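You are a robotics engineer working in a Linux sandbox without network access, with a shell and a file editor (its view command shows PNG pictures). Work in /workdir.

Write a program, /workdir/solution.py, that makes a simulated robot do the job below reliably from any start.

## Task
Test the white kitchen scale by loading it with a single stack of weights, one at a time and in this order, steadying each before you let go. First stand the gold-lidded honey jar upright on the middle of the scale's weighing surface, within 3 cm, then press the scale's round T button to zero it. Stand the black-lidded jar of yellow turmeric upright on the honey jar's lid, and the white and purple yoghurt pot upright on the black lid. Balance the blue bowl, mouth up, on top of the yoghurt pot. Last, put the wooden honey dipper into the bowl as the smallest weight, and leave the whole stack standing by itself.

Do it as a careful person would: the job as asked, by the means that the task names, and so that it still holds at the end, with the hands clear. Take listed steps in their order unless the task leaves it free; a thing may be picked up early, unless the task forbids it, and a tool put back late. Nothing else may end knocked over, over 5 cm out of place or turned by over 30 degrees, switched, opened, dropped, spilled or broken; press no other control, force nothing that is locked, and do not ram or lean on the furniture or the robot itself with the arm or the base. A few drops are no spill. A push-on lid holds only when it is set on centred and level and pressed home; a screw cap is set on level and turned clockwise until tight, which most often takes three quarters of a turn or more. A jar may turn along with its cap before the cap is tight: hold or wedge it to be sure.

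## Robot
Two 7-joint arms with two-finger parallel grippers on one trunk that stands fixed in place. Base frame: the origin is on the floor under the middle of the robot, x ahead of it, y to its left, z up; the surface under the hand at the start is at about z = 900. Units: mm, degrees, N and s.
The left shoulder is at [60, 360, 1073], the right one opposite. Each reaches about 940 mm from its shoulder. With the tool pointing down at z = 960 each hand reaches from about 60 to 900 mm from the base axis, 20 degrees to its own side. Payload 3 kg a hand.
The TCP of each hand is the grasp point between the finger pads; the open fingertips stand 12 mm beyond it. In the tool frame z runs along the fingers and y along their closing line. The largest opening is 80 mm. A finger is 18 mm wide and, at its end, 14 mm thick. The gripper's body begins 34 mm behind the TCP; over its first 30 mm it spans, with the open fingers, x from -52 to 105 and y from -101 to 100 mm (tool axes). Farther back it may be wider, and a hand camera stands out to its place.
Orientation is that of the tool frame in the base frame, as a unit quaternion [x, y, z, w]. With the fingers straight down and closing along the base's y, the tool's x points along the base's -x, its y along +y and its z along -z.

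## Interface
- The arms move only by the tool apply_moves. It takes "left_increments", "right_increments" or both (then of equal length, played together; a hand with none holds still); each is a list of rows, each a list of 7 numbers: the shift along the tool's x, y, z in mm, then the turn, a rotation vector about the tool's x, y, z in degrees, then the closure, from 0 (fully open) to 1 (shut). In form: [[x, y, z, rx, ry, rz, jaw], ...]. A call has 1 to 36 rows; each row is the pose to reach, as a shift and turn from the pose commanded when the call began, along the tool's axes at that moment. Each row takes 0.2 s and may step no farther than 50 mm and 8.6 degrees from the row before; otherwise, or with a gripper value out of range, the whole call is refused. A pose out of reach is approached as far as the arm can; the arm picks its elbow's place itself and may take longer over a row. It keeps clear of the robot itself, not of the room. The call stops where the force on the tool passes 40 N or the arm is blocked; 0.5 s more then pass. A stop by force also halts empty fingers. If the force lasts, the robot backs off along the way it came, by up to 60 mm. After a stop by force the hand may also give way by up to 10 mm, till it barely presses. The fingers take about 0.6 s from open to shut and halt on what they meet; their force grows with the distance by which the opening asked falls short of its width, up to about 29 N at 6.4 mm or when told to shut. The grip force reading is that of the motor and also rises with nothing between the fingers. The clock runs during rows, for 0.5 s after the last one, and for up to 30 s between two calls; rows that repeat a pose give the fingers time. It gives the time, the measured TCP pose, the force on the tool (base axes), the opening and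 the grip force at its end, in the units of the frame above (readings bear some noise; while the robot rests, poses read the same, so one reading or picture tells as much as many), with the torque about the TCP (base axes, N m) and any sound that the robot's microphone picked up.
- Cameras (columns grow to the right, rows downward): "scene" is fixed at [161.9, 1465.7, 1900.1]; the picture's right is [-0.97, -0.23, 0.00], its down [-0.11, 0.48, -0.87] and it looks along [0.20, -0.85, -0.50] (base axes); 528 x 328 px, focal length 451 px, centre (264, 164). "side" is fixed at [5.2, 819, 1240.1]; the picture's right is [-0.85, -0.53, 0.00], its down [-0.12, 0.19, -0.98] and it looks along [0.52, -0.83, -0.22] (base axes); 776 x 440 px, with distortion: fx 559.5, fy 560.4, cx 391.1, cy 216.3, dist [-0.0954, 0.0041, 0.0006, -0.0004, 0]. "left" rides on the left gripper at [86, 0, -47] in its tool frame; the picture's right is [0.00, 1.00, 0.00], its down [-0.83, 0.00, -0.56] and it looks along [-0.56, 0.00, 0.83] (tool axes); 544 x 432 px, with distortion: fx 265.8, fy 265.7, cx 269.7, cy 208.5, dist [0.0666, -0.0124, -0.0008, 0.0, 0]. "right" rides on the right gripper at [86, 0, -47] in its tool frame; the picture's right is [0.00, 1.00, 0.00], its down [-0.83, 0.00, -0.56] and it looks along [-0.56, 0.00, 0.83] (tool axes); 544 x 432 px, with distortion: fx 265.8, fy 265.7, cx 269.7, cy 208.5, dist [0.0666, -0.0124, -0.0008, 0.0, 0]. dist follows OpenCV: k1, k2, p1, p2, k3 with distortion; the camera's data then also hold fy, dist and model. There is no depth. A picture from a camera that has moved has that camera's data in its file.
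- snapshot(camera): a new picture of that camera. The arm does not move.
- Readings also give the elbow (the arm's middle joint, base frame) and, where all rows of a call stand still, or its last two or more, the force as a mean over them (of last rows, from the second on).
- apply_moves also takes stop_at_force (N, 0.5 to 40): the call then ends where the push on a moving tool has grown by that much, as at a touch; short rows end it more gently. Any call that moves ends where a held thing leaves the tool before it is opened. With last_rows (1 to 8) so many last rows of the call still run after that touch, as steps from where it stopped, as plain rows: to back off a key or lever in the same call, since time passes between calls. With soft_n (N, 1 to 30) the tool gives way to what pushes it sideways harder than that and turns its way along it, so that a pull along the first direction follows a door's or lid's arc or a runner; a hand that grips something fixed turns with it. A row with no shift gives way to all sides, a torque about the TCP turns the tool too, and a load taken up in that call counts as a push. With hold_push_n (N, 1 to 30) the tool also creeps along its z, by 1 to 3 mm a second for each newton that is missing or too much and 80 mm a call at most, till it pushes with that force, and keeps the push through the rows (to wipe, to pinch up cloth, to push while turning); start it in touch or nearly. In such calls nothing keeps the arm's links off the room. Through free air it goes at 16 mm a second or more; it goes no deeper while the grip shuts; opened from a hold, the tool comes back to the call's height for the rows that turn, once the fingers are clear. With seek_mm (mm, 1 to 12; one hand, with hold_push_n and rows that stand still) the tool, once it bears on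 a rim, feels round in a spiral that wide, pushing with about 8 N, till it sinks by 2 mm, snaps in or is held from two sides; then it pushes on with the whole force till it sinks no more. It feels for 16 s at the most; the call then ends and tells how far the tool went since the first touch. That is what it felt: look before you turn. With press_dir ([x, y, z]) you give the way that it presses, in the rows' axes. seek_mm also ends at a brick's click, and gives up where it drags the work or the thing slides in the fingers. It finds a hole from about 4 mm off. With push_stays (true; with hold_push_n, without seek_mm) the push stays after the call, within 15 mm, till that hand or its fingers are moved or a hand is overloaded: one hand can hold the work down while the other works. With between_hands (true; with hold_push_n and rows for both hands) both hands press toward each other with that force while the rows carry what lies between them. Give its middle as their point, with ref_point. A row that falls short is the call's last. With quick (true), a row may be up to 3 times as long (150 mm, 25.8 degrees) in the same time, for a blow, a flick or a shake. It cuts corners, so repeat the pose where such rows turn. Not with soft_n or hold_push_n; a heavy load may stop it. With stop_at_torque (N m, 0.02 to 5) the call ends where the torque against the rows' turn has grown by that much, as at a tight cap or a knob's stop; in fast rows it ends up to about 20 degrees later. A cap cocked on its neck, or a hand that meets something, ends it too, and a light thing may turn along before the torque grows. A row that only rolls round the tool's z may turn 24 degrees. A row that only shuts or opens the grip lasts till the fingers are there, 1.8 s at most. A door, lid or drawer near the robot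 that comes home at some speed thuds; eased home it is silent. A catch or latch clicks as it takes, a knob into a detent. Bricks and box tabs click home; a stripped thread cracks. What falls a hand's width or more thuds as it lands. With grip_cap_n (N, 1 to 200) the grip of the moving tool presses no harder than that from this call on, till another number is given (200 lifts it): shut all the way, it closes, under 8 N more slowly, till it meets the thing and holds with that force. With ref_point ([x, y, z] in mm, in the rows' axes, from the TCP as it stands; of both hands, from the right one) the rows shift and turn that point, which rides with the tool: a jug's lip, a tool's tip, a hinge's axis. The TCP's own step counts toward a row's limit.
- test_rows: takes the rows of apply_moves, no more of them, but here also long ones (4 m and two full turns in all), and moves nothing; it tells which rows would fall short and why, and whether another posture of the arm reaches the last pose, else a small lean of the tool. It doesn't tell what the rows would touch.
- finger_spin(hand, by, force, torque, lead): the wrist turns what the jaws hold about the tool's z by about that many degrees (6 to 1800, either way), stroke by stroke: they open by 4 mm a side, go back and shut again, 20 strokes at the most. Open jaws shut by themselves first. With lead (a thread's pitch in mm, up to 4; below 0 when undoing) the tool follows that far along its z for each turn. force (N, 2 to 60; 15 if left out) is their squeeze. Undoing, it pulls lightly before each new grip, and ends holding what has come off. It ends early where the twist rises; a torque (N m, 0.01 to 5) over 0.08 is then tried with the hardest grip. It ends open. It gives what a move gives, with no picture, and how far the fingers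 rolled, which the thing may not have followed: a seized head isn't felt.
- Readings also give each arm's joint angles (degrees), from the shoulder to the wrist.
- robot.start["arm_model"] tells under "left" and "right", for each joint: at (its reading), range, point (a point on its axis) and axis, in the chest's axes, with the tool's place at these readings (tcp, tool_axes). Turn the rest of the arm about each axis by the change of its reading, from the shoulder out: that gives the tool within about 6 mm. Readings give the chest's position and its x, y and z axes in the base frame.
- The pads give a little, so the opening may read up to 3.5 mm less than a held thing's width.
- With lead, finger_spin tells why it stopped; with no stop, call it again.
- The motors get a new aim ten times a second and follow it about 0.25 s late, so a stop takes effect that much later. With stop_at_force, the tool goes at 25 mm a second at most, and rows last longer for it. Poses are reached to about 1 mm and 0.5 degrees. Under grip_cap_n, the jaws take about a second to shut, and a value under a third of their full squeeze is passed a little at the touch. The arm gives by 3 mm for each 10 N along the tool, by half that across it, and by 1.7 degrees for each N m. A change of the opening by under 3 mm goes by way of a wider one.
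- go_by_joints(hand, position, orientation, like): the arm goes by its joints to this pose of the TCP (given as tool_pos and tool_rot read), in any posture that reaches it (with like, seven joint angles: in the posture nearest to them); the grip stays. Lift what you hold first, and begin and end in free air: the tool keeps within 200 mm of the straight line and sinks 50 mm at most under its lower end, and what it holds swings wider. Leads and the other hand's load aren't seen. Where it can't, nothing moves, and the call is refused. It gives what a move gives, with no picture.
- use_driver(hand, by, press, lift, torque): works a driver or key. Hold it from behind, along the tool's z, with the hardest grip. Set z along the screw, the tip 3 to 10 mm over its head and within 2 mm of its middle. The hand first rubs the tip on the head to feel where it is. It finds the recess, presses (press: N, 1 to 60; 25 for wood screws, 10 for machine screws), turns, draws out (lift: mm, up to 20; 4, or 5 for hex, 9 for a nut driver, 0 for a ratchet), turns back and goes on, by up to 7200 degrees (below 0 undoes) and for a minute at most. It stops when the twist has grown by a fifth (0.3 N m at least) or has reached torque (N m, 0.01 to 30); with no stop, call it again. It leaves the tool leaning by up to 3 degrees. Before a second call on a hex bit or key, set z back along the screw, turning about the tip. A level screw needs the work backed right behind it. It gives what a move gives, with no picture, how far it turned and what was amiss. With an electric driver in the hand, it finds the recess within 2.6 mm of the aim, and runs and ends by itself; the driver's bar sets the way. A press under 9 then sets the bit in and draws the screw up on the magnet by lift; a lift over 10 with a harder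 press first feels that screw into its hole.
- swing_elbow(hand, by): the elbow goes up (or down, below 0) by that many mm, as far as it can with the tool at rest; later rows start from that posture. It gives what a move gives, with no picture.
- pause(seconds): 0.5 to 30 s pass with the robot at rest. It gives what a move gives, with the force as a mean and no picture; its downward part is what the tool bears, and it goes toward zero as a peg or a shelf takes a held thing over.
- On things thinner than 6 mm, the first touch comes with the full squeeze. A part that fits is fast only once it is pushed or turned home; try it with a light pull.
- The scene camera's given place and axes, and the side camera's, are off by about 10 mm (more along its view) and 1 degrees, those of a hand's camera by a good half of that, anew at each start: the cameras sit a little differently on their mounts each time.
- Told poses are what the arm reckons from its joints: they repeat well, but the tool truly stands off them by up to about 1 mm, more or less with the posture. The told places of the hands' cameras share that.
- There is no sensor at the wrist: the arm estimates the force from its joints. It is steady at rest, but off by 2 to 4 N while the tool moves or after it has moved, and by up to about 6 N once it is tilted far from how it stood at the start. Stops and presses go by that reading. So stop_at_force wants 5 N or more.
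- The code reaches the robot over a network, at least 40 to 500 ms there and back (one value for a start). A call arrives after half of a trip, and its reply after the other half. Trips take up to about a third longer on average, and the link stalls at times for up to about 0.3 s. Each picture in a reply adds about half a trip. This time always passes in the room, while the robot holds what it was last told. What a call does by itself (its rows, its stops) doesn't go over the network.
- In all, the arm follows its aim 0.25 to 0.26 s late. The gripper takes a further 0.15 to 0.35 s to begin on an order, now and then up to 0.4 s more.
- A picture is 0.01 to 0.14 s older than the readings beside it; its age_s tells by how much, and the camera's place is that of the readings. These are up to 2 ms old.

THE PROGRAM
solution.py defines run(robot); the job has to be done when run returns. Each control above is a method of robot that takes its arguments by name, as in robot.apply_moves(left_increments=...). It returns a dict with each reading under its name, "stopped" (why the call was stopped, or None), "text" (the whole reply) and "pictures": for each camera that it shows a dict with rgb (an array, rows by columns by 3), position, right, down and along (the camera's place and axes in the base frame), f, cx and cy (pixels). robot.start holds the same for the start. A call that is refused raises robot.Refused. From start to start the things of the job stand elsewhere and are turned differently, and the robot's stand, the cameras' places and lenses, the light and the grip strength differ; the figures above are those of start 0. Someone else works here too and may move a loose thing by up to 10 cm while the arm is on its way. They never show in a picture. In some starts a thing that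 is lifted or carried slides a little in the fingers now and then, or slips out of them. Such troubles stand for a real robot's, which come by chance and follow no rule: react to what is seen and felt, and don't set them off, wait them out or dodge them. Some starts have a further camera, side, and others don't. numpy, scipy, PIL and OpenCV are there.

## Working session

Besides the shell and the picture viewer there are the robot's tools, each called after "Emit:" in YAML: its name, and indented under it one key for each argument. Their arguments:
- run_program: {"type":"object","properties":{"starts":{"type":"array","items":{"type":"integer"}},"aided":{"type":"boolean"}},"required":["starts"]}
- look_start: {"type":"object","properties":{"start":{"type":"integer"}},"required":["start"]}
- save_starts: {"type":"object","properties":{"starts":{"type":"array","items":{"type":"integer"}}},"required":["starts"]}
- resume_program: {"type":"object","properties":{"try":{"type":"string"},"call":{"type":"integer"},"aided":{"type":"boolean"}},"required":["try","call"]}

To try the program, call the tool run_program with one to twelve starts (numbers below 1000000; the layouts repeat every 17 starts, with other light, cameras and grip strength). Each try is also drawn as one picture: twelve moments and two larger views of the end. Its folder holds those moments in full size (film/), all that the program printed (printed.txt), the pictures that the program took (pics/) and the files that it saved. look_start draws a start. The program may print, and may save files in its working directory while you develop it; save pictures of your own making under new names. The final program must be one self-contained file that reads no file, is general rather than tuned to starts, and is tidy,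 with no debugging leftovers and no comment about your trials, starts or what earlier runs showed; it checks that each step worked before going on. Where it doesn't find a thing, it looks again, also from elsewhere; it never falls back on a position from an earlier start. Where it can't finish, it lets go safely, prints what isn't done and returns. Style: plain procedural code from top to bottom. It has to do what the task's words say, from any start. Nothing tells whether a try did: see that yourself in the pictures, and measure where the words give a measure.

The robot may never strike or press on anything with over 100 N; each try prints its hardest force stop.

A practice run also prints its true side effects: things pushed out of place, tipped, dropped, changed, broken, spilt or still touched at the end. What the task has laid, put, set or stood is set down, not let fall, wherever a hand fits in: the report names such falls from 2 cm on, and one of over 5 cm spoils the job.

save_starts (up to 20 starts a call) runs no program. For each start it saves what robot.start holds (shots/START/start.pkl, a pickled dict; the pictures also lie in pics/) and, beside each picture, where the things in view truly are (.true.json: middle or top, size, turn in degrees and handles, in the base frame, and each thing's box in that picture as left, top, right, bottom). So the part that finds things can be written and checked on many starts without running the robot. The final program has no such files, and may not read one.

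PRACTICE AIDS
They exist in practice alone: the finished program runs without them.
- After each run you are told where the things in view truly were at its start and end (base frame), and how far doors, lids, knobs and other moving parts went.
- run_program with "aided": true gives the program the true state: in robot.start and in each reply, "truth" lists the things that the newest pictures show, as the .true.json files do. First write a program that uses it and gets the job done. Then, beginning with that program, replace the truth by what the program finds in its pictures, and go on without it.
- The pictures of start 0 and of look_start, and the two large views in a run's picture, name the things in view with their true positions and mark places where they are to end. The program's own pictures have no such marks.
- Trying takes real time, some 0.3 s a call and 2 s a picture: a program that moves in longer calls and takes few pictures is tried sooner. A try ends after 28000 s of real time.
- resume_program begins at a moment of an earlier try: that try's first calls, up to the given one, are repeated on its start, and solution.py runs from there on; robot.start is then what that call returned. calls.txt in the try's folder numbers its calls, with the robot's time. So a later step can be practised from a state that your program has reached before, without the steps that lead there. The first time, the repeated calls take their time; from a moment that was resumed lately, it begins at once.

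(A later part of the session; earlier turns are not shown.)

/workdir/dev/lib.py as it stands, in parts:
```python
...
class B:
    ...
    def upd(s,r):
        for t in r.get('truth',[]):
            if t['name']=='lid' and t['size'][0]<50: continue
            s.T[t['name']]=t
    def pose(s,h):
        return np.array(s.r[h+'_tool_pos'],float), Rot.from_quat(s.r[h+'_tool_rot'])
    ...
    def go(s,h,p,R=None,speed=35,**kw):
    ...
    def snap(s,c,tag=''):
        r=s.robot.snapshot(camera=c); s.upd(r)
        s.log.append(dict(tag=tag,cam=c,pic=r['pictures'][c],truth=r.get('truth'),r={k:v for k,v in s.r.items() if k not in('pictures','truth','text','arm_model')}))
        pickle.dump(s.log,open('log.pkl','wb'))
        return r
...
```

Emit:
run_program:
  starts: [1,2,3,4,5,6,7,8,9,10,11,12]
  aided: true

```text
start 1: the program ran to its end; ended at 250 s after 163 calls; force stops 1, the hardest at 40 N; side effects: none; picture: runs/006_start1/film.png
truly, at the start (base frame, mm): honey jar middle [337.0, -388.0, 948.0], turned 175.0 degrees; kitchen scale pan top [488.0, 50.0, 918.0], turned -90.0 degrees; kitchen scale tare button middle [384.0, -5.0, 919.0], slid to -0.0 (shut 0.0, open 2.0); turmeric jar middle [617.0, 196.0, 943.0], turned -144.0 degrees; lid middle [337.0, -388.0, 992.0], turned 175.0 degrees; yoghurt pot middle [369.0, 286.0, 934.0], turned -123.0 degrees; black jar lid middle [617.0, 196.0, 982.0], turned -144.0 degrees; cereal bowl middle [550.0, -183.0, 934.0], turned -90.0 degrees; honey dipper middle [827.0, -98.0, 908.0], turned -132.0 degrees; glass mug middle [698.0, -450.0, 961.0], turned -125.0 degrees; tea strainer middle [565.0, -450.0, 924.0], turned 82.0 degrees; lid middle [920.0, -440.0, 1085.0],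 turned -100.0 degrees; glass milk bottle middle [920.0, -440.0, 994.0], turned -100.0 degrees; dried flower middle [744.0, 154.0, 921.0], turned -90.0 degrees; glass mug middle [790.0, 38.0, 969.0], turned -90.0 degrees; wooden spoon middle [680.0, 365.0, 908.0], turned 2.0 degrees
truly, at the end (base frame, mm): honey jar middle [488.0, 50.0, 966.0], turned 175.0 degrees; kitchen scale pan top [488.0, 50.0, 918.0], turned -90.0 degrees; kitchen scale tare button middle [384.0, -5.0, 919.0], slid to -0.0 (shut 0.0, open 2.0); turmeric jar middle [488.0, 50.0, 1060.0], turned -144.0 degrees; lid middle [488.0, 50.0, 1010.0], turned 175.0 degrees; yoghurt pot middle [488.0, 50.0, 1141.0], turned -123.0 degrees; black jar lid middle [488.0, 50.0, 1099.0], turned -144.0 degrees; cereal bowl middle [488.0, 50.0, 1208.0], turned -88.0 degrees; honey dipper middle [487.0, 49.0, 1204.0], turned -134.0 degrees; cooktop plus key middle [578.0, 476.0, 958.0], slid to -0.0 (shut 0.0, open 2.0); cooktop minus key middle [578.0, 527.0, 958.0], slid to -0.0 (shut 0.0, open 2.0); tea strainer middle [565.0, -450.0, 924.0], turned 82.0 degrees; teaspoon middle [350.0, -600.0, 907.0], turned -90.0 degrees
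truly, parts that move: kitchen scale tare button slides from 0 (shut) to 2 (open) mm: -0 at the start, -0 to 1.6 on the way, -0 at the end; cooktop plus key slides from 0 (shut) to 2 (open) mm: -0 at the start, -0 to -0 on the way, -0 at the end; cooktop minus key slides from 0 (shut) to 2 (open) mm: -0 at the start, -0 to -0 on the way, -0 at the end; top drawer unit drawer slides from 0 (shut) to 475 (open) mm: 0 at the start, 0 to 0 on the way, 0 at the end; tea cupboard drawer slides from 0 (shut) to 475 (open) mm: 0 at the start, 0 to 0 on the way, 0 at the end; second drawer unit drawer slides from 0 (shut) to 475 (open) mm: 0 at the start, 0 to 0 on the way, 0 at the end

start 2: the program ran to its end; ended at 123 s after 82 calls; force stops 0; side effects: turmeric jar tipped; turmeric jar was dropped, not set down; picture: runs/006_start2/film.png
truly, at the start (base frame, mm): honey jar middle [411.0, -211.0, 948.0], turned 170.0 degrees; kitchen scale pan top [488.0, 50.0, 918.0], turned -90.0 degrees; kitchen scale tare button middle [384.0, -5.0, 919.0], slid to -0.0 (shut 0.0, open 2.0); turmeric jar middle [626.0, 269.0, 943.0], turned -174.0 degrees; lid middle [411.0, -211.0, 992.0], turned 170.0 degrees; yoghurt pot middle [340.0, 385.0, 934.0], turned 117.0 degrees; black jar lid middle [626.0, 269.0, 982.0], turned -174.0 degrees; cereal bowl middle [550.0, -183.0, 934.0], turned -90.0 degrees; honey dipper middle [827.0, -98.0, 908.0], turned -132.0 degrees; glass mug middle [698.0, -450.0, 961.0], turned -125.0 degrees; tea strainer middle [565.0, -450.0, 924.0], turned 82.0 degrees; lid middle [920.0, -440.0, 1085.0], turned -100.0 degrees; cooktop plus key middle [578.0, 476.0, 958.0], slid to -0.0 (shut 0.0, open 2.0); kitchen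 scale middle [470.0, 50.0, 909.0], turned -90.0 degrees; cooktop minus key middle [578.0, 527.0, 958.0], slid to -0.0 (shut 0.0, open 2.0)
truly, at the end (base frame, mm): honey jar middle [489.0, 50.0, 966.0], turned 170.0 degrees; kitchen scale pan top [488.0, 50.0, 918.0], turned -90.0 degrees; kitchen scale tare button middle [384.0, -5.0, 919.0], slid to -0.0 (shut 0.0, open 2.0); turmeric jar middle [608.0, 188.0, 932.0], turned 169.0 degrees; lid middle [489.0, 50.0, 1010.0], turned 170.0 degrees; yoghurt pot middle [340.0, 385.0, 934.0], turned 117.0 degrees; black jar lid middle [600.0, 150.0, 932.0], turned 169.0 degrees; cereal bowl middle [550.0, -183.0, 934.0], turned -90.0 degrees; honey dipper middle [827.0, -98.0, 908.0], turned -132.0 degrees; dried flower middle [744.0, 154.0, 921.0], turned -90.0 degrees; kitchen scale middle [470.0, 50.0, 909.0], turned -90.0 degrees; dried flower middle [794.0, 175.0, 922.0], turned -90.0 degrees; wooden spoon middle [680.0, 365.0, 908.0], turned 2.0 degrees; glass mug middle [790.0, 38.0, 969.0], turned -90.0 degrees; white plate middle [790.0, 48.0, 910.0], turned -90.0 degrees; cooktop plus key middle [578.0, 476.0, 958.0], slid to -0.0 (shut 0.0, open 2.0)
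truly, parts that move: kitchen scale tare button slides from 0 (shut) to 2 (open) mm: -0 at the start, -0 to 1.6 on the way, -0 at the end; cooktop plus key slides from 0 (shut) to 2 (open) mm: -0 at the start, -0 to -0 on the way, -0 at the end; cooktop minus key slides from 0 (shut) to 2 (open) mm: -0 at the start, -0 to -0 on the way, -0 at the end

start 3: the program ran to its end; ended at 318 s after 163 calls; force stops 0; side effects: none; picture: runs/006_start3/film.png
truly, at the start (base frame, mm): honey jar middle [427.0, -384.0, 948.0], turned 83.0 degrees; kitchen scale pan top [538.0, 0.0, 918.0], turned -90.0 degrees; kitchen scale tare button middle [434.0, -55.0, 919.0], slid to -0.0 (shut 0.0, open 2.0); turmeric jar middle [410.0, 169.0, 943.0], turned 168.0 degrees; lid middle [427.0, -384.0, 992.0], turned 83.0 degrees; yoghurt pot middle [384.0, 411.0, 934.0], turned -31.0 degrees; black jar lid middle [410.0, 169.0, 982.0], turned 168.0 degrees; cereal bowl middle [600.0, -233.0, 934.0], turned -90.0 degrees; honey dipper middle [877.0, -148.0, 908.0], turned -132.0 degrees; cooktop plus key middle [628.0, 426.0, 958.0], slid to -0.0 (shut 0.0, open 2.0); cooktop minus key middle [628.0, 477.0, 958.0], slid to -0.0 (shut 0.0, open 2.0); wooden spoon middle [730.0, 315.0, 908.0], turned 2.0 degrees; kitchen scale middle [520.0, 0.0, 909.0], turned -90.0 degrees; tea strainer middle [615.0, -500.0, 924.0], turned 82.0 degrees; steel saucepan middle [780.0, 607.0, 1020.0], turned 106.0 degrees; induction cooktop middle [765.0, 520.0, 929.0], turned -90.0 degrees
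truly, at the end (base frame, mm): honey jar middle [536.0, 1.0, 966.0], turned 82.0 degrees; kitchen scale pan top [538.0, 0.0, 918.0], turned -90.0 degrees; kitchen scale tare button middle [434.0, -55.0, 919.0], slid to -0.0 (shut 0.0, open 2.0); turmeric jar middle [537.0, 0.0, 1060.0], turned 169.0 degrees; lid middle [536.0, 1.0, 1010.0], turned 82.0 degrees; yoghurt pot middle [538.0, 0.0, 1141.0], turned -32.0 degrees; black jar lid middle [537.0, 0.0, 1099.0], turned 169.0 degrees; cereal bowl middle [539.0, 1.0, 1208.0], turned -88.0 degrees; honey dipper middle [538.0, 2.0, 1204.0], turned -134.0 degrees
truly, parts that move: kitchen scale tare button slides from 0 (shut) to 2 (open) mm: -0 at the start, -0 to 1.6 on the way, -0 at the end; cooktop plus key slides from 0 (shut) to 2 (open) mm: -0 at the start, -0 to -0 on the way, -0 at the end; cooktop minus key slides from 0 (shut) to 2 (open) mm: -0 at the start, -0 to -0 on the way, -0 at the end; top drawer unit drawer slides from 0 (shut) to 475 (open) mm: 0 at the start, 0 to 0 on the way, 0 at the end; second drawer unit drawer slides from 0 (shut) to 475 (open) mm: 0 at the start, 0 to 0 on the way, 0 at the end; pan cupboard drawer slides from 0 (shut) to 475 (open) mm: 0 at the start, 0 to 0 on the way, 0 at the end; cooktop power key slides from 0 (shut) to 2 (open) mm: -0 at the start, -0 to -0 on the way, -0 at the end

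start 4: the program ran to its end; ended at 264 s after 149 calls; force stops 0; side effects: none; picture: runs/006_start4/film.png
truly, at the start (base frame, mm): honey jar middle [358.0, -303.0, 948.0], turned 46.0 degrees; kitchen scale pan top [438.0, 50.0, 918.0], turned -90.0 degrees; kitchen scale tare button middle [334.0, -5.0, 919.0], slid to -0.0 (shut 0.0, open 2.0); turmeric jar middle [422.0, 375.0, 943.0], turned 151.0 degrees; lid middle [358.0, -303.0, 992.0], turned 46.0 degrees; yoghurt pot middle [301.0, 230.0, 934.0], turned 116.0 degrees; black jar lid middle [422.0, 375.0, 982.0], turned 151.0 degrees; cereal bowl middle [500.0, -183.0, 934.0], turned -90.0 degrees; honey dipper middle [777.0, -98.0, 908.0], turned -132.0 degrees; wooden spoon middle [630.0, 365.0, 908.0], turned 2.0 degrees; cooktop plus key middle [528.0, 476.0, 958.0], slid to -0.0 (shut 0.0, open 2.0); dried flower middle [694.0, 154.0, 921.0], turned -90.0 degrees; glass mug middle [740.0, 38.0, 969.0], turned -90.0 degrees; dried flower middle [744.0, 175.0, 922.0], turned -90.0 degrees; cooktop minus key middle [528.0, 527.0, 958.0], slid to -0.0 (shut 0.0, open 2.0); kitchen scale middle [420.0, 50.0, 909.0], turned -90.0 degrees
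truly, at the end (base frame, mm): honey jar middle [438.0, 52.0, 966.0], turned 47.0 degrees; kitchen scale pan top [438.0, 50.0, 918.0], turned -90.0 degrees; kitchen scale tare button middle [334.0, -5.0, 919.0], slid to -0.0 (shut 0.0, open 2.0); turmeric jar middle [438.0, 49.0, 1060.0], turned 151.0 degrees; lid middle [438.0, 52.0, 1010.0], turned 47.0 degrees; yoghurt pot middle [438.0, 50.0, 1141.0], turned 116.0 degrees; black jar lid middle [438.0, 49.0, 1099.0], turned 151.0 degrees; cereal bowl middle [438.0, 51.0, 1208.0], turned -88.0 degrees; honey dipper middle [438.0, 51.0, 1204.0], turned -134.0 degrees; cooktop plus key middle [528.0, 476.0, 958.0], slid to -0.0 (shut 0.0, open 2.0); cooktop minus key middle [528.0, 527.0, 958.0], slid to -0.0 (shut 0.0, open 2.0); tea strainer middle [515.0, -450.0, 924.0], turned 82.0 degrees; teaspoon middle [300.0, -600.0, 907.0], turned -90.0 degrees
truly, parts that move: kitchen scale tare button slides from 0 (shut) to 2 (open) mm: -0 at the start, -0 to 1.6 on the way, -0 at the end; cooktop plus key slides from 0 (shut) to 2 (open) mm: -0 at the start, -0 to -0 on the way, -0 at the end; cooktop minus key slides from 0 (shut) to 2 (open) mm: -0 at the start, -0 to -0 on the way, -0 at the end; cooktop power key slides from 0 (shut) to 2 (open) mm: -0 at the start, -0 to -0 on the way, -0 at the end; top drawer unit drawer slides from 0 (shut) to 475 (open) mm: 0 at the start, 0 to 0 on the way, 0 at the end

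start 5: the program ran to its end; ended at 284 s after 163 calls; force stops 0; side effects: none; picture: runs/006_start5/film.png
truly, at the start (base frame, mm): honey jar middle [410.0, -222.0, 948.0], turned -114.0 degrees; kitchen scale pan top [538.0, 0.0, 918.0], turned -90.0 degrees; kitchen scale tare button middle [434.0, -55.0, 919.0], slid to -0.0 (shut 0.0, open 2.0); turmeric jar middle [471.0, 378.0, 943.0], turned 134.0 degrees; lid middle [410.0, -222.0, 992.0], turned -114.0 degrees; yoghurt pot middle [329.0, 402.0, 934.0], turned 9.0 degrees; black jar lid middle [471.0, 378.0, 982.0], turned 134.0 degrees; cereal bowl middle [600.0, -233.0, 934.0], turned -90.0 degrees; honey dipper middle [877.0, -148.0, 908.0], turned -132.0 degrees; cooktop plus key middle [628.0, 426.0, 958.0], slid to -0.0 (shut 0.0, open 2.0); cooktop minus key middle [628.0, 477.0, 958.0], slid to -0.0 (shut 0.0, open 2.0); wooden spoon middle [730.0, 315.0, 908.0], turned 2.0 degrees; cooktop power key middle [628.0, 611.0, 958.0], slid to -0.0 (shut 0.0, open 2.0); steel saucepan middle [780.0, 607.0, 1020.0], turned 106.0 degrees; induction cooktop middle [765.0, 520.0, 929.0], turned -90.0 degrees; kitchen scale middle [520.0, 0.0, 909.0], turned -90.0 degrees
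truly, at the end (base frame, mm): honey jar middle [537.0, 0.0, 966.0], turned -113.0 degrees; kitchen scale pan top [538.0, 0.0, 918.0], turned -90.0 degrees; kitchen scale tare button middle [434.0, -55.0, 919.0], slid to -0.0 (shut 0.0, open 2.0); turmeric jar middle [538.0, 0.0, 1060.0], turned 134.0 degrees; lid middle [537.0, 0.0, 1010.0], turned -113.0 degrees; yoghurt pot middle [538.0, 0.0, 1141.0], turned 9.0 degrees; black jar lid middle [538.0, 0.0, 1099.0], turned 134.0 degrees; cereal bowl middle [538.0, 0.0, 1208.0], turned -88.0 degrees; honey dipper middle [538.0, 0.0, 1205.0], turned -135.0 degrees; cooktop plus key middle [628.0, 426.0, 958.0], slid to -0.0 (shut 0.0, open 2.0); cooktop minus key middle [628.0, 477.0, 958.0], slid to -0.0 (shut 0.0, open 2.0)
truly, parts that move: kitchen scale tare button slides from 0 (shut) to 2 (open) mm: -0 at the start, -0 to 1.5 on the way, -0 at the end; cooktop plus key slides from 0 (shut) to 2 (open) mm: -0 at the start, -0 to -0 on the way, -0 at the end; cooktop minus key slides from 0 (shut) to 2 (open) mm: -0 at the start, -0 to -0 on the way, -0 at the end; cooktop power key slides from 0 (shut) to 2 (open) mm: -0 at the start, -0 to -0 on the way, -0 at the end; top drawer unit drawer slides from 0 (shut) to 475 (open) mm: 0 at the start, 0 to 0 on the way, 0 at the end; second drawer unit drawer slides from 0 (shut) to 475 (open) mm: 0 at the start, 0 to 0 on the way, 0 at the end; pan cupboard drawer slides from 0 (shut) to 475 (open) mm: 0 at the start, 0 to 0 on the way, 0 at the end; tea cupboard drawer slides from 0 (shut) to 475 (open) mm: 0 at the start, 0 to 0 on the way, 0 at the end

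start 6: the program ran to its end; ended at 263 s after 167 calls; force stops 0; side effects: none; picture: runs/006_start6/film.png
truly, at the start (base frame, mm): honey jar middle [283.0, -137.0, 948.0], turned -85.0 degrees; kitchen scale pan top [438.0, 0.0, 918.0], turned -90.0 degrees; kitchen scale tare button middle [334.0, -55.0, 919.0], slid to -0.0 (shut 0.0, open 2.0); turmeric jar middle [369.0, 322.0, 943.0], turned 141.0 degrees; lid middle [283.0, -137.0, 992.0], turned -85.0 degrees; yoghurt pot middle [348.0, 194.0, 934.0], turned 40.0 degrees; black jar lid middle [369.0, 322.0, 982.0], turned 141.0 degrees; cereal bowl middle [500.0, -233.0, 934.0], turned -90.0 degrees; honey dipper middle [777.0, -148.0, 908.0], turned -132.0 degrees; glass mug middle [648.0, -500.0, 961.0], turned -125.0 degrees; lid middle [870.0, -490.0, 1085.0], turned -100.0 degrees; tea strainer middle [515.0, -500.0, 924.0], turned 82.0 degrees; wooden spoon middle [630.0, 315.0, 908.0], turned 2.0 degrees; cooktop plus key middle [528.0, 426.0, 958.0], slid to -0.0 (shut 0.0, open 2.0); dried flower middle [694.0, 104.0, 921.0], turned -90.0 degrees; glass mug middle [740.0, -12.0, 969.0], turned -90.0 degrees
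truly, at the end (base frame, mm): honey jar middle [440.0, -2.0, 966.0], turned -84.0 degrees; kitchen scale pan top [438.0, 0.0, 918.0], turned -90.0 degrees; kitchen scale tare button middle [334.0, -55.0, 919.0], slid to -0.0 (shut 0.0, open 2.0); turmeric jar middle [437.0, -1.0, 1060.0], turned 141.0 degrees; lid middle [440.0, -2.0, 1010.0], turned -84.0 degrees; yoghurt pot middle [438.0, 0.0, 1141.0], turned 39.0 degrees; black jar lid middle [437.0, -1.0, 1099.0], turned 141.0 degrees; cereal bowl middle [441.0, 2.0, 1208.0], turned -86.0 degrees; honey dipper middle [442.0, 2.0, 1205.0], turned -134.0 degrees; cooktop plus key middle [528.0, 426.0, 958.0], slid to -0.0 (shut 0.0, open 2.0); cooktop minus key middle [528.0, 477.0, 958.0], slid to -0.0 (shut 0.0, open 2.0); tea strainer middle [515.0, -500.0, 924.0], turned 82.0 degrees
truly, parts that move: kitchen scale tare button slides from 0 (shut) to 2 (open) mm: -0 at the start, -0 to 1.4 on the way, -0 at the end; cooktop plus key slides from 0 (shut) to 2 (open) mm: -0 at the start, -0 to -0 on the way, -0 at the end; cooktop minus key slides from 0 (shut) to 2 (open) mm: -0 at the start, -0 to -0 on the way, -0 at the end; cooktop power key slides from 0 (shut) to 2 (open) mm: -0 at the start, -0 to -0 on the way, -0 at the end; top drawer unit drawer slides from 0 (shut) to 475 (open) mm: 0 at the start, 0 to 0 on the way, 0 at the end; second drawer unit drawer slides from 0 (shut) to 475 (open) mm: 0 at the start, 0 to 0 on the way, 0 at the end; pan cupboard drawer slides from 0 (shut) to 475 (open) mm: 0 at the start, 0 to 0 on the way, 0 at the end; tea cupboard drawer slides from 0 (shut) to 475 (open) mm: 0 at the start, 0 to 0 on the way, 0 at the end

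start 7: the program ran to its end; ended at 243 s after 163 calls; force stops 0; side effects: none; picture: runs/006_start7/film.png
truly, at the start (base frame, mm): honey jar middle [333.0, -185.0, 948.0], turned -109.0 degrees; kitchen scale pan top [488.0, 100.0, 918.0], turned -90.0 degrees; turmeric jar middle [427.0, 460.0, 943.0], turned -43.0 degrees; lid middle [333.0, -185.0, 992.0], turned -109.0 degrees; yoghurt pot middle [376.0, 250.0, 934.0], turned 85.0 degrees; black jar lid middle [427.0, 460.0, 982.0], turned -43.0 degrees; cereal bowl middle [550.0, -133.0, 934.0], turned -90.0 degrees; honey dipper middle [827.0, -48.0, 908.0], turned -132.0 degrees; cooktop plus key middle [578.0, 526.0, 958.0], slid to -0.0 (shut 0.0, open 2.0); wooden spoon middle [680.0, 415.0, 908.0], turned 2.0 degrees; kitchen scale middle [470.0, 100.0, 909.0], turned -90.0 degrees; cooktop minus key middle [578.0, 577.0, 958.0], slid to -0.0 (shut 0.0, open 2.0); dried flower middle [744.0, 204.0, 921.0], turned -90.0 degrees; glass mug middle [790.0, 88.0, 969.0], turned -90.0 degrees; dried flower middle [793.0, 225.0, 922.0], turned -90.0 degrees; tea strainer middle [565.0, -400.0, 924.0], turned 82.0 degrees
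truly, at the end (base frame, mm): honey jar middle [488.0, 99.0, 966.0], turned -108.0 degrees; kitchen scale pan top [488.0, 100.0, 918.0], turned -90.0 degrees; kitchen scale tare button middle [384.0, 45.0, 919.0], slid to -0.0 (shut 0.0, open 2.0); turmeric jar middle [487.0, 100.0, 1060.0], turned -43.0 degrees; lid middle [488.0, 99.0, 1010.0], turned -108.0 degrees; yoghurt pot middle [488.0, 100.0, 1141.0], turned 145.0 degrees; black jar lid middle [487.0, 100.0, 1099.0], turned -43.0 degrees; cereal bowl middle [488.0, 100.0, 1208.0], turned -89.0 degrees; honey dipper middle [489.0, 100.0, 1204.0], turned -133.0 degrees; teaspoon middle [350.0, -550.0, 907.0], turned -90.0 degrees; cooktop plus key middle [578.0, 526.0, 958.0], slid to -0.0 (shut 0.0, open 2.0); tea strainer middle [565.0, -400.0, 924.0], turned 82.0 degrees; cooktop minus key middle [578.0, 577.0, 958.0], slid to -0.0 (shut 0.0, open 2.0)
truly, parts that move: cooktop plus key slides from 0 (shut) to 2 (open) mm: -0 at the start, -0 to -0 on the way, -0 at the end; cooktop minus key slides from 0 (shut) to 2 (open) mm: -0 at the start, -0 to -0 on the way, -0 at the end; kitchen scale tare button slides from 0 (shut) to 2 (open) mm: -0 at the start, -0 to 1.6 on the way, -0 at the end; top drawer unit drawer slides from 0 (shut) to 475 (open) mm: 0 at the start, 0 to 0 on the way, 0 at the end; tea cupboard drawer slides from 0 (shut) to 475 (open) mm: 0 at the start, 0 to 0 on the way, 0 at the end; second drawer unit drawer slides from 0 (shut) to 475 (open) mm: 0 at the start, 0 to 0 on the way, 0 at the end; cooktop power key slides from 0 (shut) to 2 (open) mm: -0 at the start, -0 to -0 on the way, -0 at the end; pan cupboard drawer slides from 0 (shut) to 475 (open) mm: 0 at the start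, 0 to 0 on the way, 0 at the end

start 8: the program ran to its end; ended at 274 s after 163 calls; force stops 0; side effects: none; picture: runs/006_start8/film.png
truly, at the start (base frame, mm): honey jar middle [430.0, -290.0, 948.0], turned 22.0 degrees; kitchen scale pan top [538.0, 0.0, 918.0], turned -90.0 degrees; kitchen scale tare button middle [434.0, -55.0, 919.0], slid to -0.0 (shut 0.0, open 2.0); turmeric jar middle [472.0, 311.0, 943.0], turned -69.0 degrees; lid middle [430.0, -290.0, 992.0], turned 22.0 degrees; yoghurt pot middle [376.0, 416.0, 934.0], turned -178.0 degrees; black jar lid middle [472.0, 311.0, 982.0], turned -69.0 degrees; cereal bowl middle [600.0, -233.0, 934.0], turned -90.0 degrees; honey dipper middle [877.0, -148.0, 908.0], turned -132.0 degrees; cooktop plus key middle [628.0, 426.0, 958.0], slid to -0.0 (shut 0.0, open 2.0); cooktop minus key middle [628.0, 477.0, 958.0], slid to -0.0 (shut 0.0, open 2.0); wooden spoon middle [730.0, 315.0, 908.0], turned 2.0 degrees; kitchen scale middle [520.0, 0.0, 909.0], turned -90.0 degrees; steel saucepan middle [780.0, 607.0, 1020.0], turned 106.0 degrees; induction cooktop middle [765.0, 520.0, 929.0], turned -90.0 degrees; dried flower middle [794.0, 104.0, 921.0], turned -90.0 degrees
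truly, at the end (base frame, mm): honey jar middle [538.0, 1.0, 966.0], turned 23.0 degrees; kitchen scale pan top [538.0, 0.0, 918.0], turned -90.0 degrees; kitchen scale tare button middle [434.0, -55.0, 919.0], slid to -0.0 (shut 0.0, open 2.0); turmeric jar middle [537.0, 0.0, 1060.0], turned -69.0 degrees; lid middle [538.0, 1.0, 1010.0], turned 23.0 degrees; yoghurt pot middle [538.0, 0.0, 1141.0], turned -178.0 degrees; black jar lid middle [537.0, 0.0, 1099.0], turned -69.0 degrees; cereal bowl middle [539.0, 0.0, 1208.0], turned -88.0 degrees; honey dipper middle [538.0, 0.0, 1204.0], turned -134.0 degrees; cooktop plus key middle [628.0, 426.0, 958.0], slid to -0.0 (shut 0.0, open 2.0); cooktop minus key middle [628.0, 477.0, 958.0], slid to -0.0 (shut 0.0, open 2.0)
truly, parts that move: kitchen scale tare button slides from 0 (shut) to 2 (open) mm: -0 at the start, -0 to 1.6 on the way, -0 at the end; cooktop plus key slides from 0 (shut) to 2 (open) mm: -0 at the start, -0 to -0 on the way, -0 at the end; cooktop minus key slides from 0 (shut) to 2 (open) mm: -0 at the start, -0 to -0 on the way, -0 at the end; cooktop power key slides from 0 (shut) to 2 (open) mm: -0 at the start, -0 to -0 on the way, -0 at the end; pan cupboard drawer slides from 0 (shut) to 475 (open) mm: 0 at the start, 0 to 0 on the way, 0 at the end; top drawer unit drawer slides from 0 (shut) to 475 (open) mm: 0 at the start, 0 to 0 on the way, 0 at the end

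start 9: the program ran to its end; ended at 280 s after 163 calls; force stops 0; side effects: none; picture: runs/006_start9/film.png
truly, at the start (base frame, mm): honey jar middle [449.0, -399.0, 948.0], turned -63.0 degrees; kitchen scale pan top [538.0, 0.0, 918.0], turned -90.0 degrees; kitchen scale tare button middle [434.0, -55.0, 919.0], slid to -0.0 (shut 0.0, open 2.0); turmeric jar middle [524.0, 264.0, 943.0], turned -113.0 degrees; lid middle [449.0, -399.0, 992.0], turned -63.0 degrees; yoghurt pot middle [368.0, 388.0, 934.0], turned -104.0 degrees; black jar lid middle [524.0, 264.0, 982.0], turned -113.0 degrees; cereal bowl middle [600.0, -233.0, 934.0], turned -90.0 degrees; honey dipper middle [877.0, -148.0, 908.0], turned -132.0 degrees; cooktop plus key middle [628.0, 426.0, 958.0], slid to -0.0 (shut 0.0, open 2.0); cooktop minus key middle [628.0, 477.0, 958.0], slid to -0.0 (shut 0.0, open 2.0); wooden spoon middle [730.0, 315.0, 908.0], turned 2.0 degrees; tea strainer middle [615.0, -500.0, 924.0], turned 82.0 degrees; steel saucepan middle [780.0, 607.0, 1020.0], turned 106.0 degrees; glass mug middle [748.0, -500.0, 961.0], turned -125.0 degrees; induction cooktop middle [765.0, 520.0, 929.0], turned -90.0 degrees
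truly, at the end (base frame, mm): honey jar middle [538.0, 5.0, 966.0], turned -61.0 degrees; kitchen scale pan top [538.0, 0.0, 918.0], turned -90.0 degrees; kitchen scale tare button middle [434.0, -55.0, 919.0], slid to -0.0 (shut 0.0, open 2.0); turmeric jar middle [537.0, 0.0, 1060.0], turned -113.0 degrees; lid middle [538.0, 5.0, 1010.0], turned -61.0 degrees; yoghurt pot middle [538.0, 0.0, 1141.0], turned -104.0 degrees; black jar lid middle [537.0, 0.0, 1099.0], turned -113.0 degrees; cereal bowl middle [538.0, 1.0, 1208.0], turned -89.0 degrees; honey dipper middle [543.0, 8.0, 1205.0], turned -130.0 degrees; cooktop plus key middle [628.0, 426.0, 958.0], slid to -0.0 (shut 0.0, open 2.0); cooktop minus key middle [628.0, 477.0, 958.0], slid to -0.0 (shut 0.0, open 2.0)
truly, parts that move: kitchen scale tare button slides from 0 (shut) to 2 (open) mm: -0 at the start, -0 to 1.5 on the way, -0 at the end; cooktop plus key slides from 0 (shut) to 2 (open) mm: -0 at the start, -0 to -0 on the way, -0 at the end; cooktop minus key slides from 0 (shut) to 2 (open) mm: -0 at the start, -0 to -0 on the way, -0 at the end; top drawer unit drawer slides from 0 (shut) to 475 (open) mm: 0 at the start, 0 to 0 on the way, 0 at the end; tea cupboard drawer slides from 0 (shut) to 475 (open) mm: 0 at the start, 0 to 0 on the way, 0 at the end; second drawer unit drawer slides from 0 (shut) to 475 (open) mm: 0 at the start, 0 to 0 on the way, 0 at the end; cooktop power key slides from 0 (shut) to 2 (open) mm: -0 at the start, -0 to -0 on the way, -0 at the end; pan cupboard drawer slides from 0 (shut) to 475 (open) mm: 0 at the start, 0 to 0 on the way, 0 at the end

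start 10: the program ran to its end; ended at 257 s after 167 calls; force stops 0; side effects: none; picture: runs/006_start10/film.png
truly, at the start (base frame, mm): honey jar middle [308.0, -227.0, 948.0], turned -142.0 degrees; kitchen scale pan top [488.0, 50.0, 918.0], turned -90.0 degrees; kitchen scale tare button middle [384.0, -5.0, 919.0], slid to -0.0 (shut 0.0, open 2.0); turmeric jar middle [563.0, 286.0, 943.0], turned 92.0 degrees; lid middle [308.0, -227.0, 992.0], turned -142.0 degrees; yoghurt pot middle [362.0, 303.0, 934.0], turned 35.0 degrees; black jar lid middle [563.0, 286.0, 982.0], turned 92.0 degrees; cereal bowl middle [550.0, -183.0, 934.0], turned -90.0 degrees; honey dipper middle [827.0, -98.0, 908.0], turned -132.0 degrees; cooktop plus key middle [578.0, 476.0, 958.0], slid to -0.0 (shut 0.0, open 2.0); wooden spoon middle [680.0, 365.0, 908.0], turned 2.0 degrees; tea strainer middle [565.0, -450.0, 924.0], turned 82.0 degrees; cooktop minus key middle [578.0, 527.0, 958.0], slid to -0.0 (shut 0.0, open 2.0); glass mug middle [698.0, -450.0, 961.0], turned -125.0 degrees; steel saucepan middle [730.0, 657.0, 1020.0], turned 106.0 degrees; dried flower middle [744.0, 154.0, 921.0], turned -90.0 degrees
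truly, at the end (base frame, mm): honey jar middle [488.0, 51.0, 966.0], turned -142.0 degrees; kitchen scale pan top [488.0, 50.0, 918.0], turned -90.0 degrees; kitchen scale tare button middle [384.0, -5.0, 919.0], slid to -0.0 (shut 0.0, open 2.0); turmeric jar middle [488.0, 50.0, 1060.0], turned 91.0 degrees; lid middle [488.0, 51.0, 1010.0], turned -142.0 degrees; yoghurt pot middle [488.0, 50.0, 1141.0], turned 38.0 degrees; black jar lid middle [488.0, 50.0, 1099.0], turned 91.0 degrees; cereal bowl middle [488.0, 50.0, 1208.0], turned -88.0 degrees; honey dipper middle [490.0, 50.0, 1205.0], turned -134.0 degrees; cooktop plus key middle [578.0, 476.0, 958.0], slid to -0.0 (shut 0.0, open 2.0); cooktop minus key middle [578.0, 527.0, 958.0], slid to -0.0 (shut 0.0, open 2.0); tea strainer middle [565.0, -450.0, 924.0], turned 82.0 degrees; teaspoon middle [350.0, -600.0, 907.0], turned -90.0 degrees
truly, parts that move: kitchen scale tare button slides from 0 (shut) to 2 (open) mm: -0 at the start, -0 to 1.5 on the way, -0 at the end; cooktop plus key slides from 0 (shut) to 2 (open) mm: -0 at the start, -0 to -0 on the way, -0 at the end; cooktop minus key slides from 0 (shut) to 2 (open) mm: -0 at the start, -0 to -0 on the way, -0 at the end; top drawer unit drawer slides from 0 (shut) to 475 (open) mm: 0 at the start, 0 to 0 on the way, 0 at the end; cooktop power key slides from 0 (shut) to 2 (open) mm: -0 at the start, -0 to -0 on the way, -0 at the end

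start 11: the program ran to its end; ended at 264 s after 167 calls; force stops 1, the hardest at 40 N; side effects: none; picture: runs/006_start11/film.png
truly, at the start (base frame, mm): honey jar middle [387.0, -97.0, 948.0], turned -105.0 degrees; kitchen scale pan top [488.0, 50.0, 918.0], turned -90.0 degrees; kitchen scale tare button middle [384.0, -5.0, 919.0], slid to -0.0 (shut 0.0, open 2.0); turmeric jar middle [517.0, 274.0, 943.0], turned -58.0 degrees; lid middle [387.0, -97.0, 992.0], turned -105.0 degrees; yoghurt pot middle [383.0, 271.0, 934.0], turned -21.0 degrees; black jar lid middle [517.0, 274.0, 982.0], turned -58.0 degrees; cereal bowl middle [550.0, -183.0, 934.0], turned -90.0 degrees; honey dipper middle [827.0, -98.0, 908.0], turned -132.0 degrees; tea strainer middle [565.0, -450.0, 924.0], turned 82.0 degrees; cooktop plus key middle [578.0, 476.0, 958.0], slid to -0.0 (shut 0.0, open 2.0); kitchen scale middle [470.0, 50.0, 909.0], turned -90.0 degrees; glass mug middle [698.0, -450.0, 961.0], turned -125.0 degrees; wooden spoon middle [680.0, 365.0, 908.0], turned 2.0 degrees; cooktop minus key middle [578.0, 527.0, 958.0], slid to -0.0 (shut 0.0, open 2.0); dried flower middle [744.0, 154.0, 921.0], turned -90.0 degrees
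truly, at the end (base frame, mm): honey jar middle [489.0, 55.0, 966.0], turned -164.0 degrees; kitchen scale pan top [488.0, 50.0, 918.0], turned -90.0 degrees; kitchen scale tare button middle [384.0, -5.0, 919.0], slid to -0.0 (shut 0.0, open 2.0); turmeric jar middle [488.0, 62.0, 1060.0], turned -56.0 degrees; lid middle [489.0, 55.0, 1010.0], turned -164.0 degrees; yoghurt pot middle [487.0, 48.0, 1141.0], turned -21.0 degrees; black jar lid middle [488.0, 62.0, 1099.0], turned -56.0 degrees; cereal bowl middle [488.0, 49.0, 1208.0], turned -86.0 degrees; honey dipper middle [488.0, 49.0, 1204.0], turned -134.0 degrees; cooktop plus key middle [578.0, 476.0, 958.0], slid to -0.0 (shut 0.0, open 2.0); cooktop minus key middle [578.0, 527.0, 958.0], slid to -0.0 (shut 0.0, open 2.0); tea strainer middle [565.0, -450.0, 924.0], turned 82.0 degrees; teaspoon middle [350.0, -600.0, 907.0], turned -90.0 degrees
truly, parts that move: kitchen scale tare button slides from 0 (shut) to 2 (open) mm: -0 at the start, -0 to 1.6 on the way, -0 at the end; cooktop plus key slides from 0 (shut) to 2 (open) mm: -0 at the start, -0 to -0 on the way, -0 at the end; cooktop minus key slides from 0 (shut) to 2 (open) mm: -0 at the start, -0 to -0 on the way, -0 at the end; top drawer unit drawer slides from 0 (shut) to 475 (open) mm: 0 at the start, 0 to 0 on the way, 0 at the end; second drawer unit drawer slides from 0 (shut) to 475 (open) mm: 0 at the start, 0 to 0 on the way, 0 at the end; tea cupboard drawer slides from 0 (shut) to 475 (open) mm: 0 at the start, 0 to 0 on the way, 0 at the end

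start 12: the program ran to its end; ended at 293 s after 177 calls; force stops 0; side effects: none; picture: runs/006_start12/film.png
truly, at the start (base frame, mm): honey jar middle [396.0, -98.0, 948.0], turned -141.0 degrees; kitchen scale pan top [538.0, 50.0, 918.0], turned -90.0 degrees; kitchen scale tare button middle [434.0, -5.0, 919.0], slid to -0.0 (shut 0.0, open 2.0); turmeric jar middle [565.0, 236.0, 943.0], turned -23.0 degrees; lid middle [396.0, -98.0, 992.0], turned -141.0 degrees; yoghurt pot middle [345.0, 73.0, 934.0], turned 66.0 degrees; black jar lid middle [565.0, 236.0, 982.0], turned -23.0 degrees; cereal bowl middle [600.0, -183.0, 934.0], turned -90.0 degrees; honey dipper middle [877.0, -98.0, 908.0], turned -132.0 degrees; kitchen scale middle [520.0, 50.0, 909.0], turned -90.0 degrees; dried flower middle [794.0, 154.0, 921.0], turned -90.0 degrees; glass mug middle [840.0, 38.0, 969.0], turned -90.0 degrees; cooktop plus key middle [628.0, 476.0, 958.0], slid to -0.0 (shut 0.0, open 2.0); wooden spoon middle [730.0, 365.0, 908.0], turned 2.0 degrees; dried flower middle [843.0, 175.0, 922.0], turned -90.0 degrees; cooktop minus key middle [628.0, 527.0, 958.0], slid to -0.0 (shut 0.0, open 2.0)
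truly, at the end (base frame, mm): honey jar middle [538.0, 50.0, 966.0], turned -141.0 degrees; kitchen scale pan top [538.0, 50.0, 918.0], turned -90.0 degrees; kitchen scale tare button middle [434.0, -5.0, 919.0], slid to -0.0 (shut 0.0, open 2.0); turmeric jar middle [537.0, 49.0, 1060.0], turned 36.0 degrees; lid middle [538.0, 50.0, 1010.0], turned -141.0 degrees; yoghurt pot middle [539.0, 50.0, 1141.0], turned 66.0 degrees; black jar lid middle [537.0, 49.0, 1099.0], turned 36.0 degrees; cereal bowl middle [541.0, 50.0, 1208.0], turned -87.0 degrees; honey dipper middle [546.0, 56.0, 1205.0], turned -134.0 degrees; cooktop plus key middle [628.0, 476.0, 958.0], slid to -0.0 (shut 0.0, open 2.0); teaspoon middle [400.0, -600.0, 907.0], turned -90.0 degrees
truly, parts that move: kitchen scale tare button slides from 0 (shut) to 2 (open) mm: -0 at the start, -0 to 1.7 on the way, -0 at the end; cooktop plus key slides from 0 (shut) to 2 (open) mm: -0 at the start, -0 to -0 on the way, -0 at the end; cooktop minus key slides from 0 (shut) to 2 (open) mm: -0 at the start, -0 to -0 on the way, -0 at the end; top drawer unit drawer slides from 0 (shut) to 475 (open) mm: 0 at the start, 0 to 0 on the way, 0 at the end; second drawer unit drawer slides from 0 (shut) to 475 (open) mm: 0 at the start, 0 to 0 on the way, 0 at the end; tea cupboard drawer slides from 0 (shut) to 475 (open) mm: 0 at the start, 0 to 0 on the way, 0 at the end
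```

```bash
cd /workdir; python3 dev/dist.py $(for i in 1 2 3 4 5 6 7 8 9 10 11 12; do echo runs/006_start$i; done) | grep -v -e 'slide cereal bowl.* w [78]\.' -e 'honey dipper calls.*1[12][0-9][0-9].*d 1[0-3].0' -e 'slide yoghurt.* w 1[01]\.' | cut -c1-230; grep -A32 'turmeric jar 0' runs/006_start2/out.txt | cut -c1-250 | grep -v -e ^left_ -e ^right_
```

```text
## runs/006_start1 grip 38.4
   stop 133 stopped in row 11 (right hand): the force on the tool passed its limit at 40 N (the readings are from after the stop); the commanded pose is now the m [801.5, -126.4, 914.6] [350.2, 400.1, 1290.3]
## runs/006_start2 grip 42.1
   stop 73 stopped in row 10 (left hand): the held thing left the tool; the commanded pose is now the measured one [351.7, -400.9, 1290.0] [625.6, 268.6, 1122.2]
   turmeric jar calls 72 73 t 109.0 112.8 [626. 269. 943.] -> [608. 188. 932.] d 84.0 yaw -174.0 169.0 tilt 90 washeld True
## runs/006_start3 grip 32.4
## runs/006_start4 grip 40.5
## runs/006_start5 grip 27.5
## runs/006_start6 grip 43.8
   stop 42 stopped in row 7 (right hand): the held thing left the tool; the commanded pose is now the measured one [283.1, -137.1, 1064.1] [349.3, 399.0, 1289.4]
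   yoghurt pot calls 101 102 t 152.5 154.6 [348. 194. 934.] -> [269. 199. 934.] d 79.0 yaw 40.0 39.0 tilt 0 washeld False
   yoghurt pot calls 102 103 t 154.6 154.6 [269. 199. 934.] -> [249. 200. 934.] d 20.0 yaw 39.0 39.0 tilt 0 washeld False
## runs/006_start7 grip 25.4
## runs/006_start8 grip 44.4
## runs/006_start9 grip 45.9
## runs/006_start10 grip 33.5
   yoghurt pot calls 87 88 t 133.3 135.5 [362. 303. 934.] -> [420. 331. 934.] d 64.0 yaw 35.0 39.0 tilt 0 washeld False
   honey dipper calls 161 162 t 247.2 248.4 [ 490.   51. 1214.] -> [ 490.   50. 1205.] d 9.0 yaw -135.0 -134.0 tilt 10 washeld True
## runs/006_start11 grip 37.5
   turmeric jar calls 79 80 t 123.1 124.6 [ 487.   50. 1061.] -> [ 488.   63. 1061.] d 13.0 yaw -58.0 -56.0 tilt 1 washeld True
   cereal bowl calls 107 108 t 165.2 167.9 [ 550. -183.  934.] -> [ 481. -161.  934.] d 72.0 yaw -90.0 -90.0 tilt 0 washeld False
   cereal bowl calls 108 109 t 167.9 167.9 [ 481. -161.  934.] -> [ 473. -159.  934.] d 8.0 yaw -90.0 -90.0 tilt 0 washeld False
   stop 143 stopped in row 7 (right hand): the force on the tool passed its limit at 40 N (the readings are from after the stop); the commanded pose is now the me [532.6, -218.8, 914.5] [350.1, 400.0, 1290.2]
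## runs/006_start12 grip 31.6
   stop 73 stopped in row 8 (left hand): the held thing left the tool; the commanded pose is now the measured one [348.2, -400.7, 1288.7] [564.8, 235.7, 1065.0]
===== turmeric jar 0 98.8
    turmeric jar [626.0, 269.0, 943.0] yaw -174.0 tilt 0 [900.0, 986.0] 
grip left 1 53.1 41.9 [0.2, -0.2, -0.4] None
    turmeric jar [626.0, 269.0, 943.0] yaw -174.0 tilt 0 [900.0, 986.0] 
go left [ 626.  269. 1122.] -> [ 625.6  268.6 1122.2] ang 0.2 stopped in row 10 (left hand): the held thing left the tool; the commanded pose is now the measured one [0.0, 0.1, -0.7]
    turmeric jar [608.0, 188.0, 932.0] yaw 169.0 tilt 90 [891.0, 973.0] 
w 0.0
LOST clock: 112.8
grip left 0 79.8 0.0 [0.4, 0.3, -0.2] None
    turmeric jar [608.0, 188.0, 932.0] yaw 169.0 tilt 90 [891.0, 973.0] 
===== turmeric jar 1 116.3
LYING
```

```bash
cd /workdir; cat > dev/tr.py <<'E'
import sys,pickle,numpy as np
d,name,a,b=sys.argv[1],sys.argv[2],int(sys.argv[3]),int(sys.argv[4]); h=sys.argv[5]
for n,call,r in pickle.load(open(d+'/trace.pkl','rb')):
    if a<=n<=b:
        t=[t for t in r.get('truth',[]) if t['name']==name]
        print(n,call[:5],r.get('clock'),r.get(h+'_tool_pos',''),r.get(h+'_gripper_width',''),r.get(h+'_grasp_force',''),r.get(h+'_wrist_force',''),[(x['centre'],x['yaw'],x['tilt']) for x in t],(r.get('stopped') or '')[:60],{k:v for k,v in r.items() if 'sound' in k or 'heard' in k} or '')
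E
python3 dev/tr.py runs/006_start11 'turmeric jar' 70 83 left; echo; python3 dev/tr.py runs/006_start9 'honey jar' 38 51 right; echo;  python3 dev/tr.py runs/006_start6 'honey jar' 40 45 right; python3 dev/tr.py runs/006_start12 'turmeric jar' 71 75 left; python3 - <<'E'
import pickle
for n,c,r in pickle.load(open('/workdir/runs/006_start2/trace.pkl','rb')):
    if n==73: print({k:v for k,v in r.items() if k!='truth'})
E
```

```text
70 snaps None     [([517.0, 274.0, 943.0], -58.0, 0)]  
71 apply 113.0 [517.2, 274.6, 980.9] 53.3 36.8 [-0.8, 0.9, 1.1] [([517.0, 274.0, 943.0], -58.0, 0)]  
72 snaps None     [([517.0, 274.0, 943.0], -58.0, 0)]  
73 apply 115.9 [516.7, 274.8, 1121.2] 53.3 36.9 [0.1, 0.4, -3.3] [([516.0, 274.0, 1083.0], -58.0, 1)]  
74 snaps None     [([516.0, 274.0, 1083.0], -58.0, 1)]  
75 apply 119.4 [489.7, 49.7, 1122.7] 53.3 36.4 [-0.3, 1.8, -1.4] [([490.0, 49.0, 1085.0], -58.0, 1)]  
76 snaps None     [([490.0, 49.0, 1085.0], -58.0, 1)]  
77 apply 120.7 [487.7, 49.9, 1115.0] 53.3 36.7 [-0.9, 1.2, -0.4] [([488.0, 50.0, 1077.0], -58.0, 1)]  
78 apply 123.1 [487.5, 50.4, 1098.6] 53.3 37.0 [0.0, 0.9, 1.2] [([487.0, 50.0, 1061.0], -58.0, 1)] stopped in row 9 (left hand): the force on the tool changed  
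79 snaps None     [([487.0, 50.0, 1061.0], -58.0, 1)]  
80 apply 124.6 [487.5, 50.3, 1098.6] 79.9 0.1 [0.1, 0.8, 1.1] [([488.0, 63.0, 1061.0], -56.0, 1)]  
81 apply 126.0 [488.2, 50.2, 1145.9] 79.9 0.0 [-0.3, 0.0, -0.3] [([488.0, 63.0, 1060.0], -56.0, 0)]  
82 apply 127.7 [499.5, 50.4, 1238.8] 79.9 0.1 [-0.3, -0.4, -0.9] [([488.0, 63.0, 1060.0], -56.0, 0)]  
83 snaps None     [([488.0, 63.0, 1060.0], -56.0, 0)]  

38 apply 67.1 [450.0, -398.4, 990.3] 80.2 0.1 [0.9, 0.3, -0.3] [([449.0, -399.0, 948.0], -63.0, 0)]  
39 snaps None     [([449.0, -399.0, 948.0], -63.0, 0)]  
40 apply 69.6 [449.9, -398.6, 990.4] 58.9 45.0 [1.1, 0.0, -0.2] [([449.0, -399.0, 948.0], -62.0, 0)]  
41 snaps None     [([449.0, -399.0, 948.0], -62.0, 0)]  
42 apply 72.5 [448.0, -398.5, 1105.2] 58.9 45.0 [0.2, 0.4, -5.2] [([447.0, -399.0, 1063.0], -62.0, 1)]  
43 snaps None     [([448.0, -399.0, 1062.0], -62.0, 1)]  
44 apply 78.1 [538.1, -0.0, 1103.7] 58.5 44.6 [-0.5, -0.6, -5.8] [([537.0, -1.0, 1061.0], -62.0, 1)]  
45 snaps None     [([538.0, -1.0, 1061.0], -62.0, 1)]  
46 apply 80.8 [538.3, 0.1, 1025.9] 58.5 44.1 [0.9, -0.4, -4.9] [([537.0, 0.0, 983.0], -62.0, 1)]  
47 apply 83.5 [538.6, -0.4, 1009.2] 58.5 44.3 [2.4, 1.5, -3.1] [([537.0, -1.0, 966.0], -62.0, 1)] stopped in row 10 (right hand): the force on the tool change 
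48 snaps None     [([537.0, -1.0, 966.0], -62.0, 1)]  
49 apply 85.2 [538.6, -0.4, 1009.3] 79.4 0.0 [1.5, 1.9, 0.2] [([538.0, 5.0, 966.0], -61.0, 0)]  
50 apply 86.8 [537.9, 0.5, 1057.3] 79.4 0.0 [1.2, 1.0, -0.6] [([538.0, 5.0, 966.0], -61.0, 0)]  
51 apply 88.5 [549.1, -0.4, 1149.5] 79.4 0.1 [0.1, 1.2, -0.5] [([538.0, 5.0, 966.0], -61.0, 0)]  

40 apply 65.6 [282.8, -136.9, 989.5] 58.5 43.7 [-0.4, -0.1, 1.1] [([283.0, -137.0, 948.0], -85.0, 0)]  
41 snaps None     [([283.0, -137.0, 948.0], -85.0, 0)]  
42 apply 67.9 [283.1, -137.1, 1064.1] 0.0 33.4 [2.2, -0.6, 1.2] [([283.0, -137.0, 948.0], -84.0, 0)] stopped in row 7 (right hand): the held thing left the tool; 
43 snaps None     [([283.0, -137.0, 948.0], -84.0, 0)]  
44 apply 70.3 [283.0, -137.1, 1062.9] 79.9 0.0 [1.8, 0.5, -0.5] [([283.0, -137.0, 948.0], -84.0, 0)]  
45 apply 72.0 [282.4, -138.1, 1143.2] 79.9 0.0 [2.6, 0.0, -0.8] [([283.0, -137.0, 948.0], -84.0, 0)]  
71 apply 118.8 [565.1, 235.8, 980.1] 53.9 30.7 [-0.4, 0.4, 0.2] [([565.0, 236.0, 943.0], -23.0, 0)]  
72 snaps None     [([565.0, 236.0, 943.0], -23.0, 0)]  
73 apply 121.3 [564.8, 235.7, 1065.0] 0.0 24.0 [0.1, 1.5, 1.1] [([566.0, 236.0, 943.0], -24.0, 0)] stopped in row 8 (left hand): the held thing left the tool;  
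74 snaps None     [([566.0, 236.0, 943.0], -24.0, 0)]  
75 apply 123.3 [564.9, 235.9, 1064.0] 79.7 0.0 [0.8, 1.6, 1.8] [([566.0, 236.0, 943.0], -24.0, 0)]  
{'stopped': 'stopped in row 10 (left hand): the held thing left the tool; the commanded pose is now the measured one', 'clock': 112.8, 'left_tool_pos': [625.6, 268.6, 1122.2], 'left_tool_rot': [0.001, 1.0, 0.0, 0.001], 'left_wrist_force': [0.0, 0.1, -0.7], 'left_ft_torque': [-0.06, -0.15, -0.17], 'left_gripper_width': 0.0, 'left_grasp_force': 32.6, 'left_joint angles': [7.8, 2.4, 1.4, 107.9, -0.1, 69.5, 9.1], 'left_elbow': [154.9, 345.0, 1385.1], 'right_tool_pos': [351.7, -400.9, 1290.0], 'right_tool_rot': [0.0, 0.985, 0.001, -0.175], 'right_wrist_force': [1.2, -0.3, -1.8], 'right_ft_torque': [0.02, 0.08, -0.02], 'right_gripper_width': 80.0, 'right_grasp_force': 0.0, 'right_joint angles': [0.8, -30.6, -4.8, 113.6, -3.7, 117.0, -4.0], 'right_elbow': [-29.9, -367.9, 1387.0], "left joints allow a turn about the tool's z of": [210.0, -110.0], 'chest position': [0.1, -0.0, 1072.9], 'chest axes': [[1.0, 0.0, 0.0], [0.0, 1.0, 0.0], [0.0, 0.0, 1.0]], 'heard': 'thud', 'stopped in row 10 (left hand)': 'the held thing left the tool; the commanded pose is now the measured one'}
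```

```bash
cd /workdir; cat > solution.py <<'E'
import sys; sys.path.insert(0,'/workdir/dev')
from lib import *
def run(robot):
    b=B(robot); h='left'; name='turmeric jar'; b.jaw[h]=1
    def op(js,**kw):
        b.r=robot.apply_moves(left_increments=[[0,0,0,0,0,0,j] for j in js],**kw); b.jaw[h]=js[-1]; b.upd(b.r)
        return b.c(name)[:2]-b.pose(h)[0][:2], b.r['left_gripper_width']
    b.snap(h)
    print('first fast',op([0]))
    for mode in ('fast','steps','ramp')*5:
        b.go(h,[*b.c(name)[:2],1098]); op([1]); b.go(h,[488,50,1115],None,10); b.go(h,[488,50,1090],None,3,stop_at_force=5)
        t=b.r['clock']
        if mode=='fast': o=op([0])
        if mode=='steps': o=op([0.39,0.33,0.27,0.2,0.1,0])
        if mode=='ramp': o=op([0.28]),op([0])
        print(mode,o,round(b.r['clock']-t,1),file=open('o.txt','a'))
E
```

```text
(no output)
```

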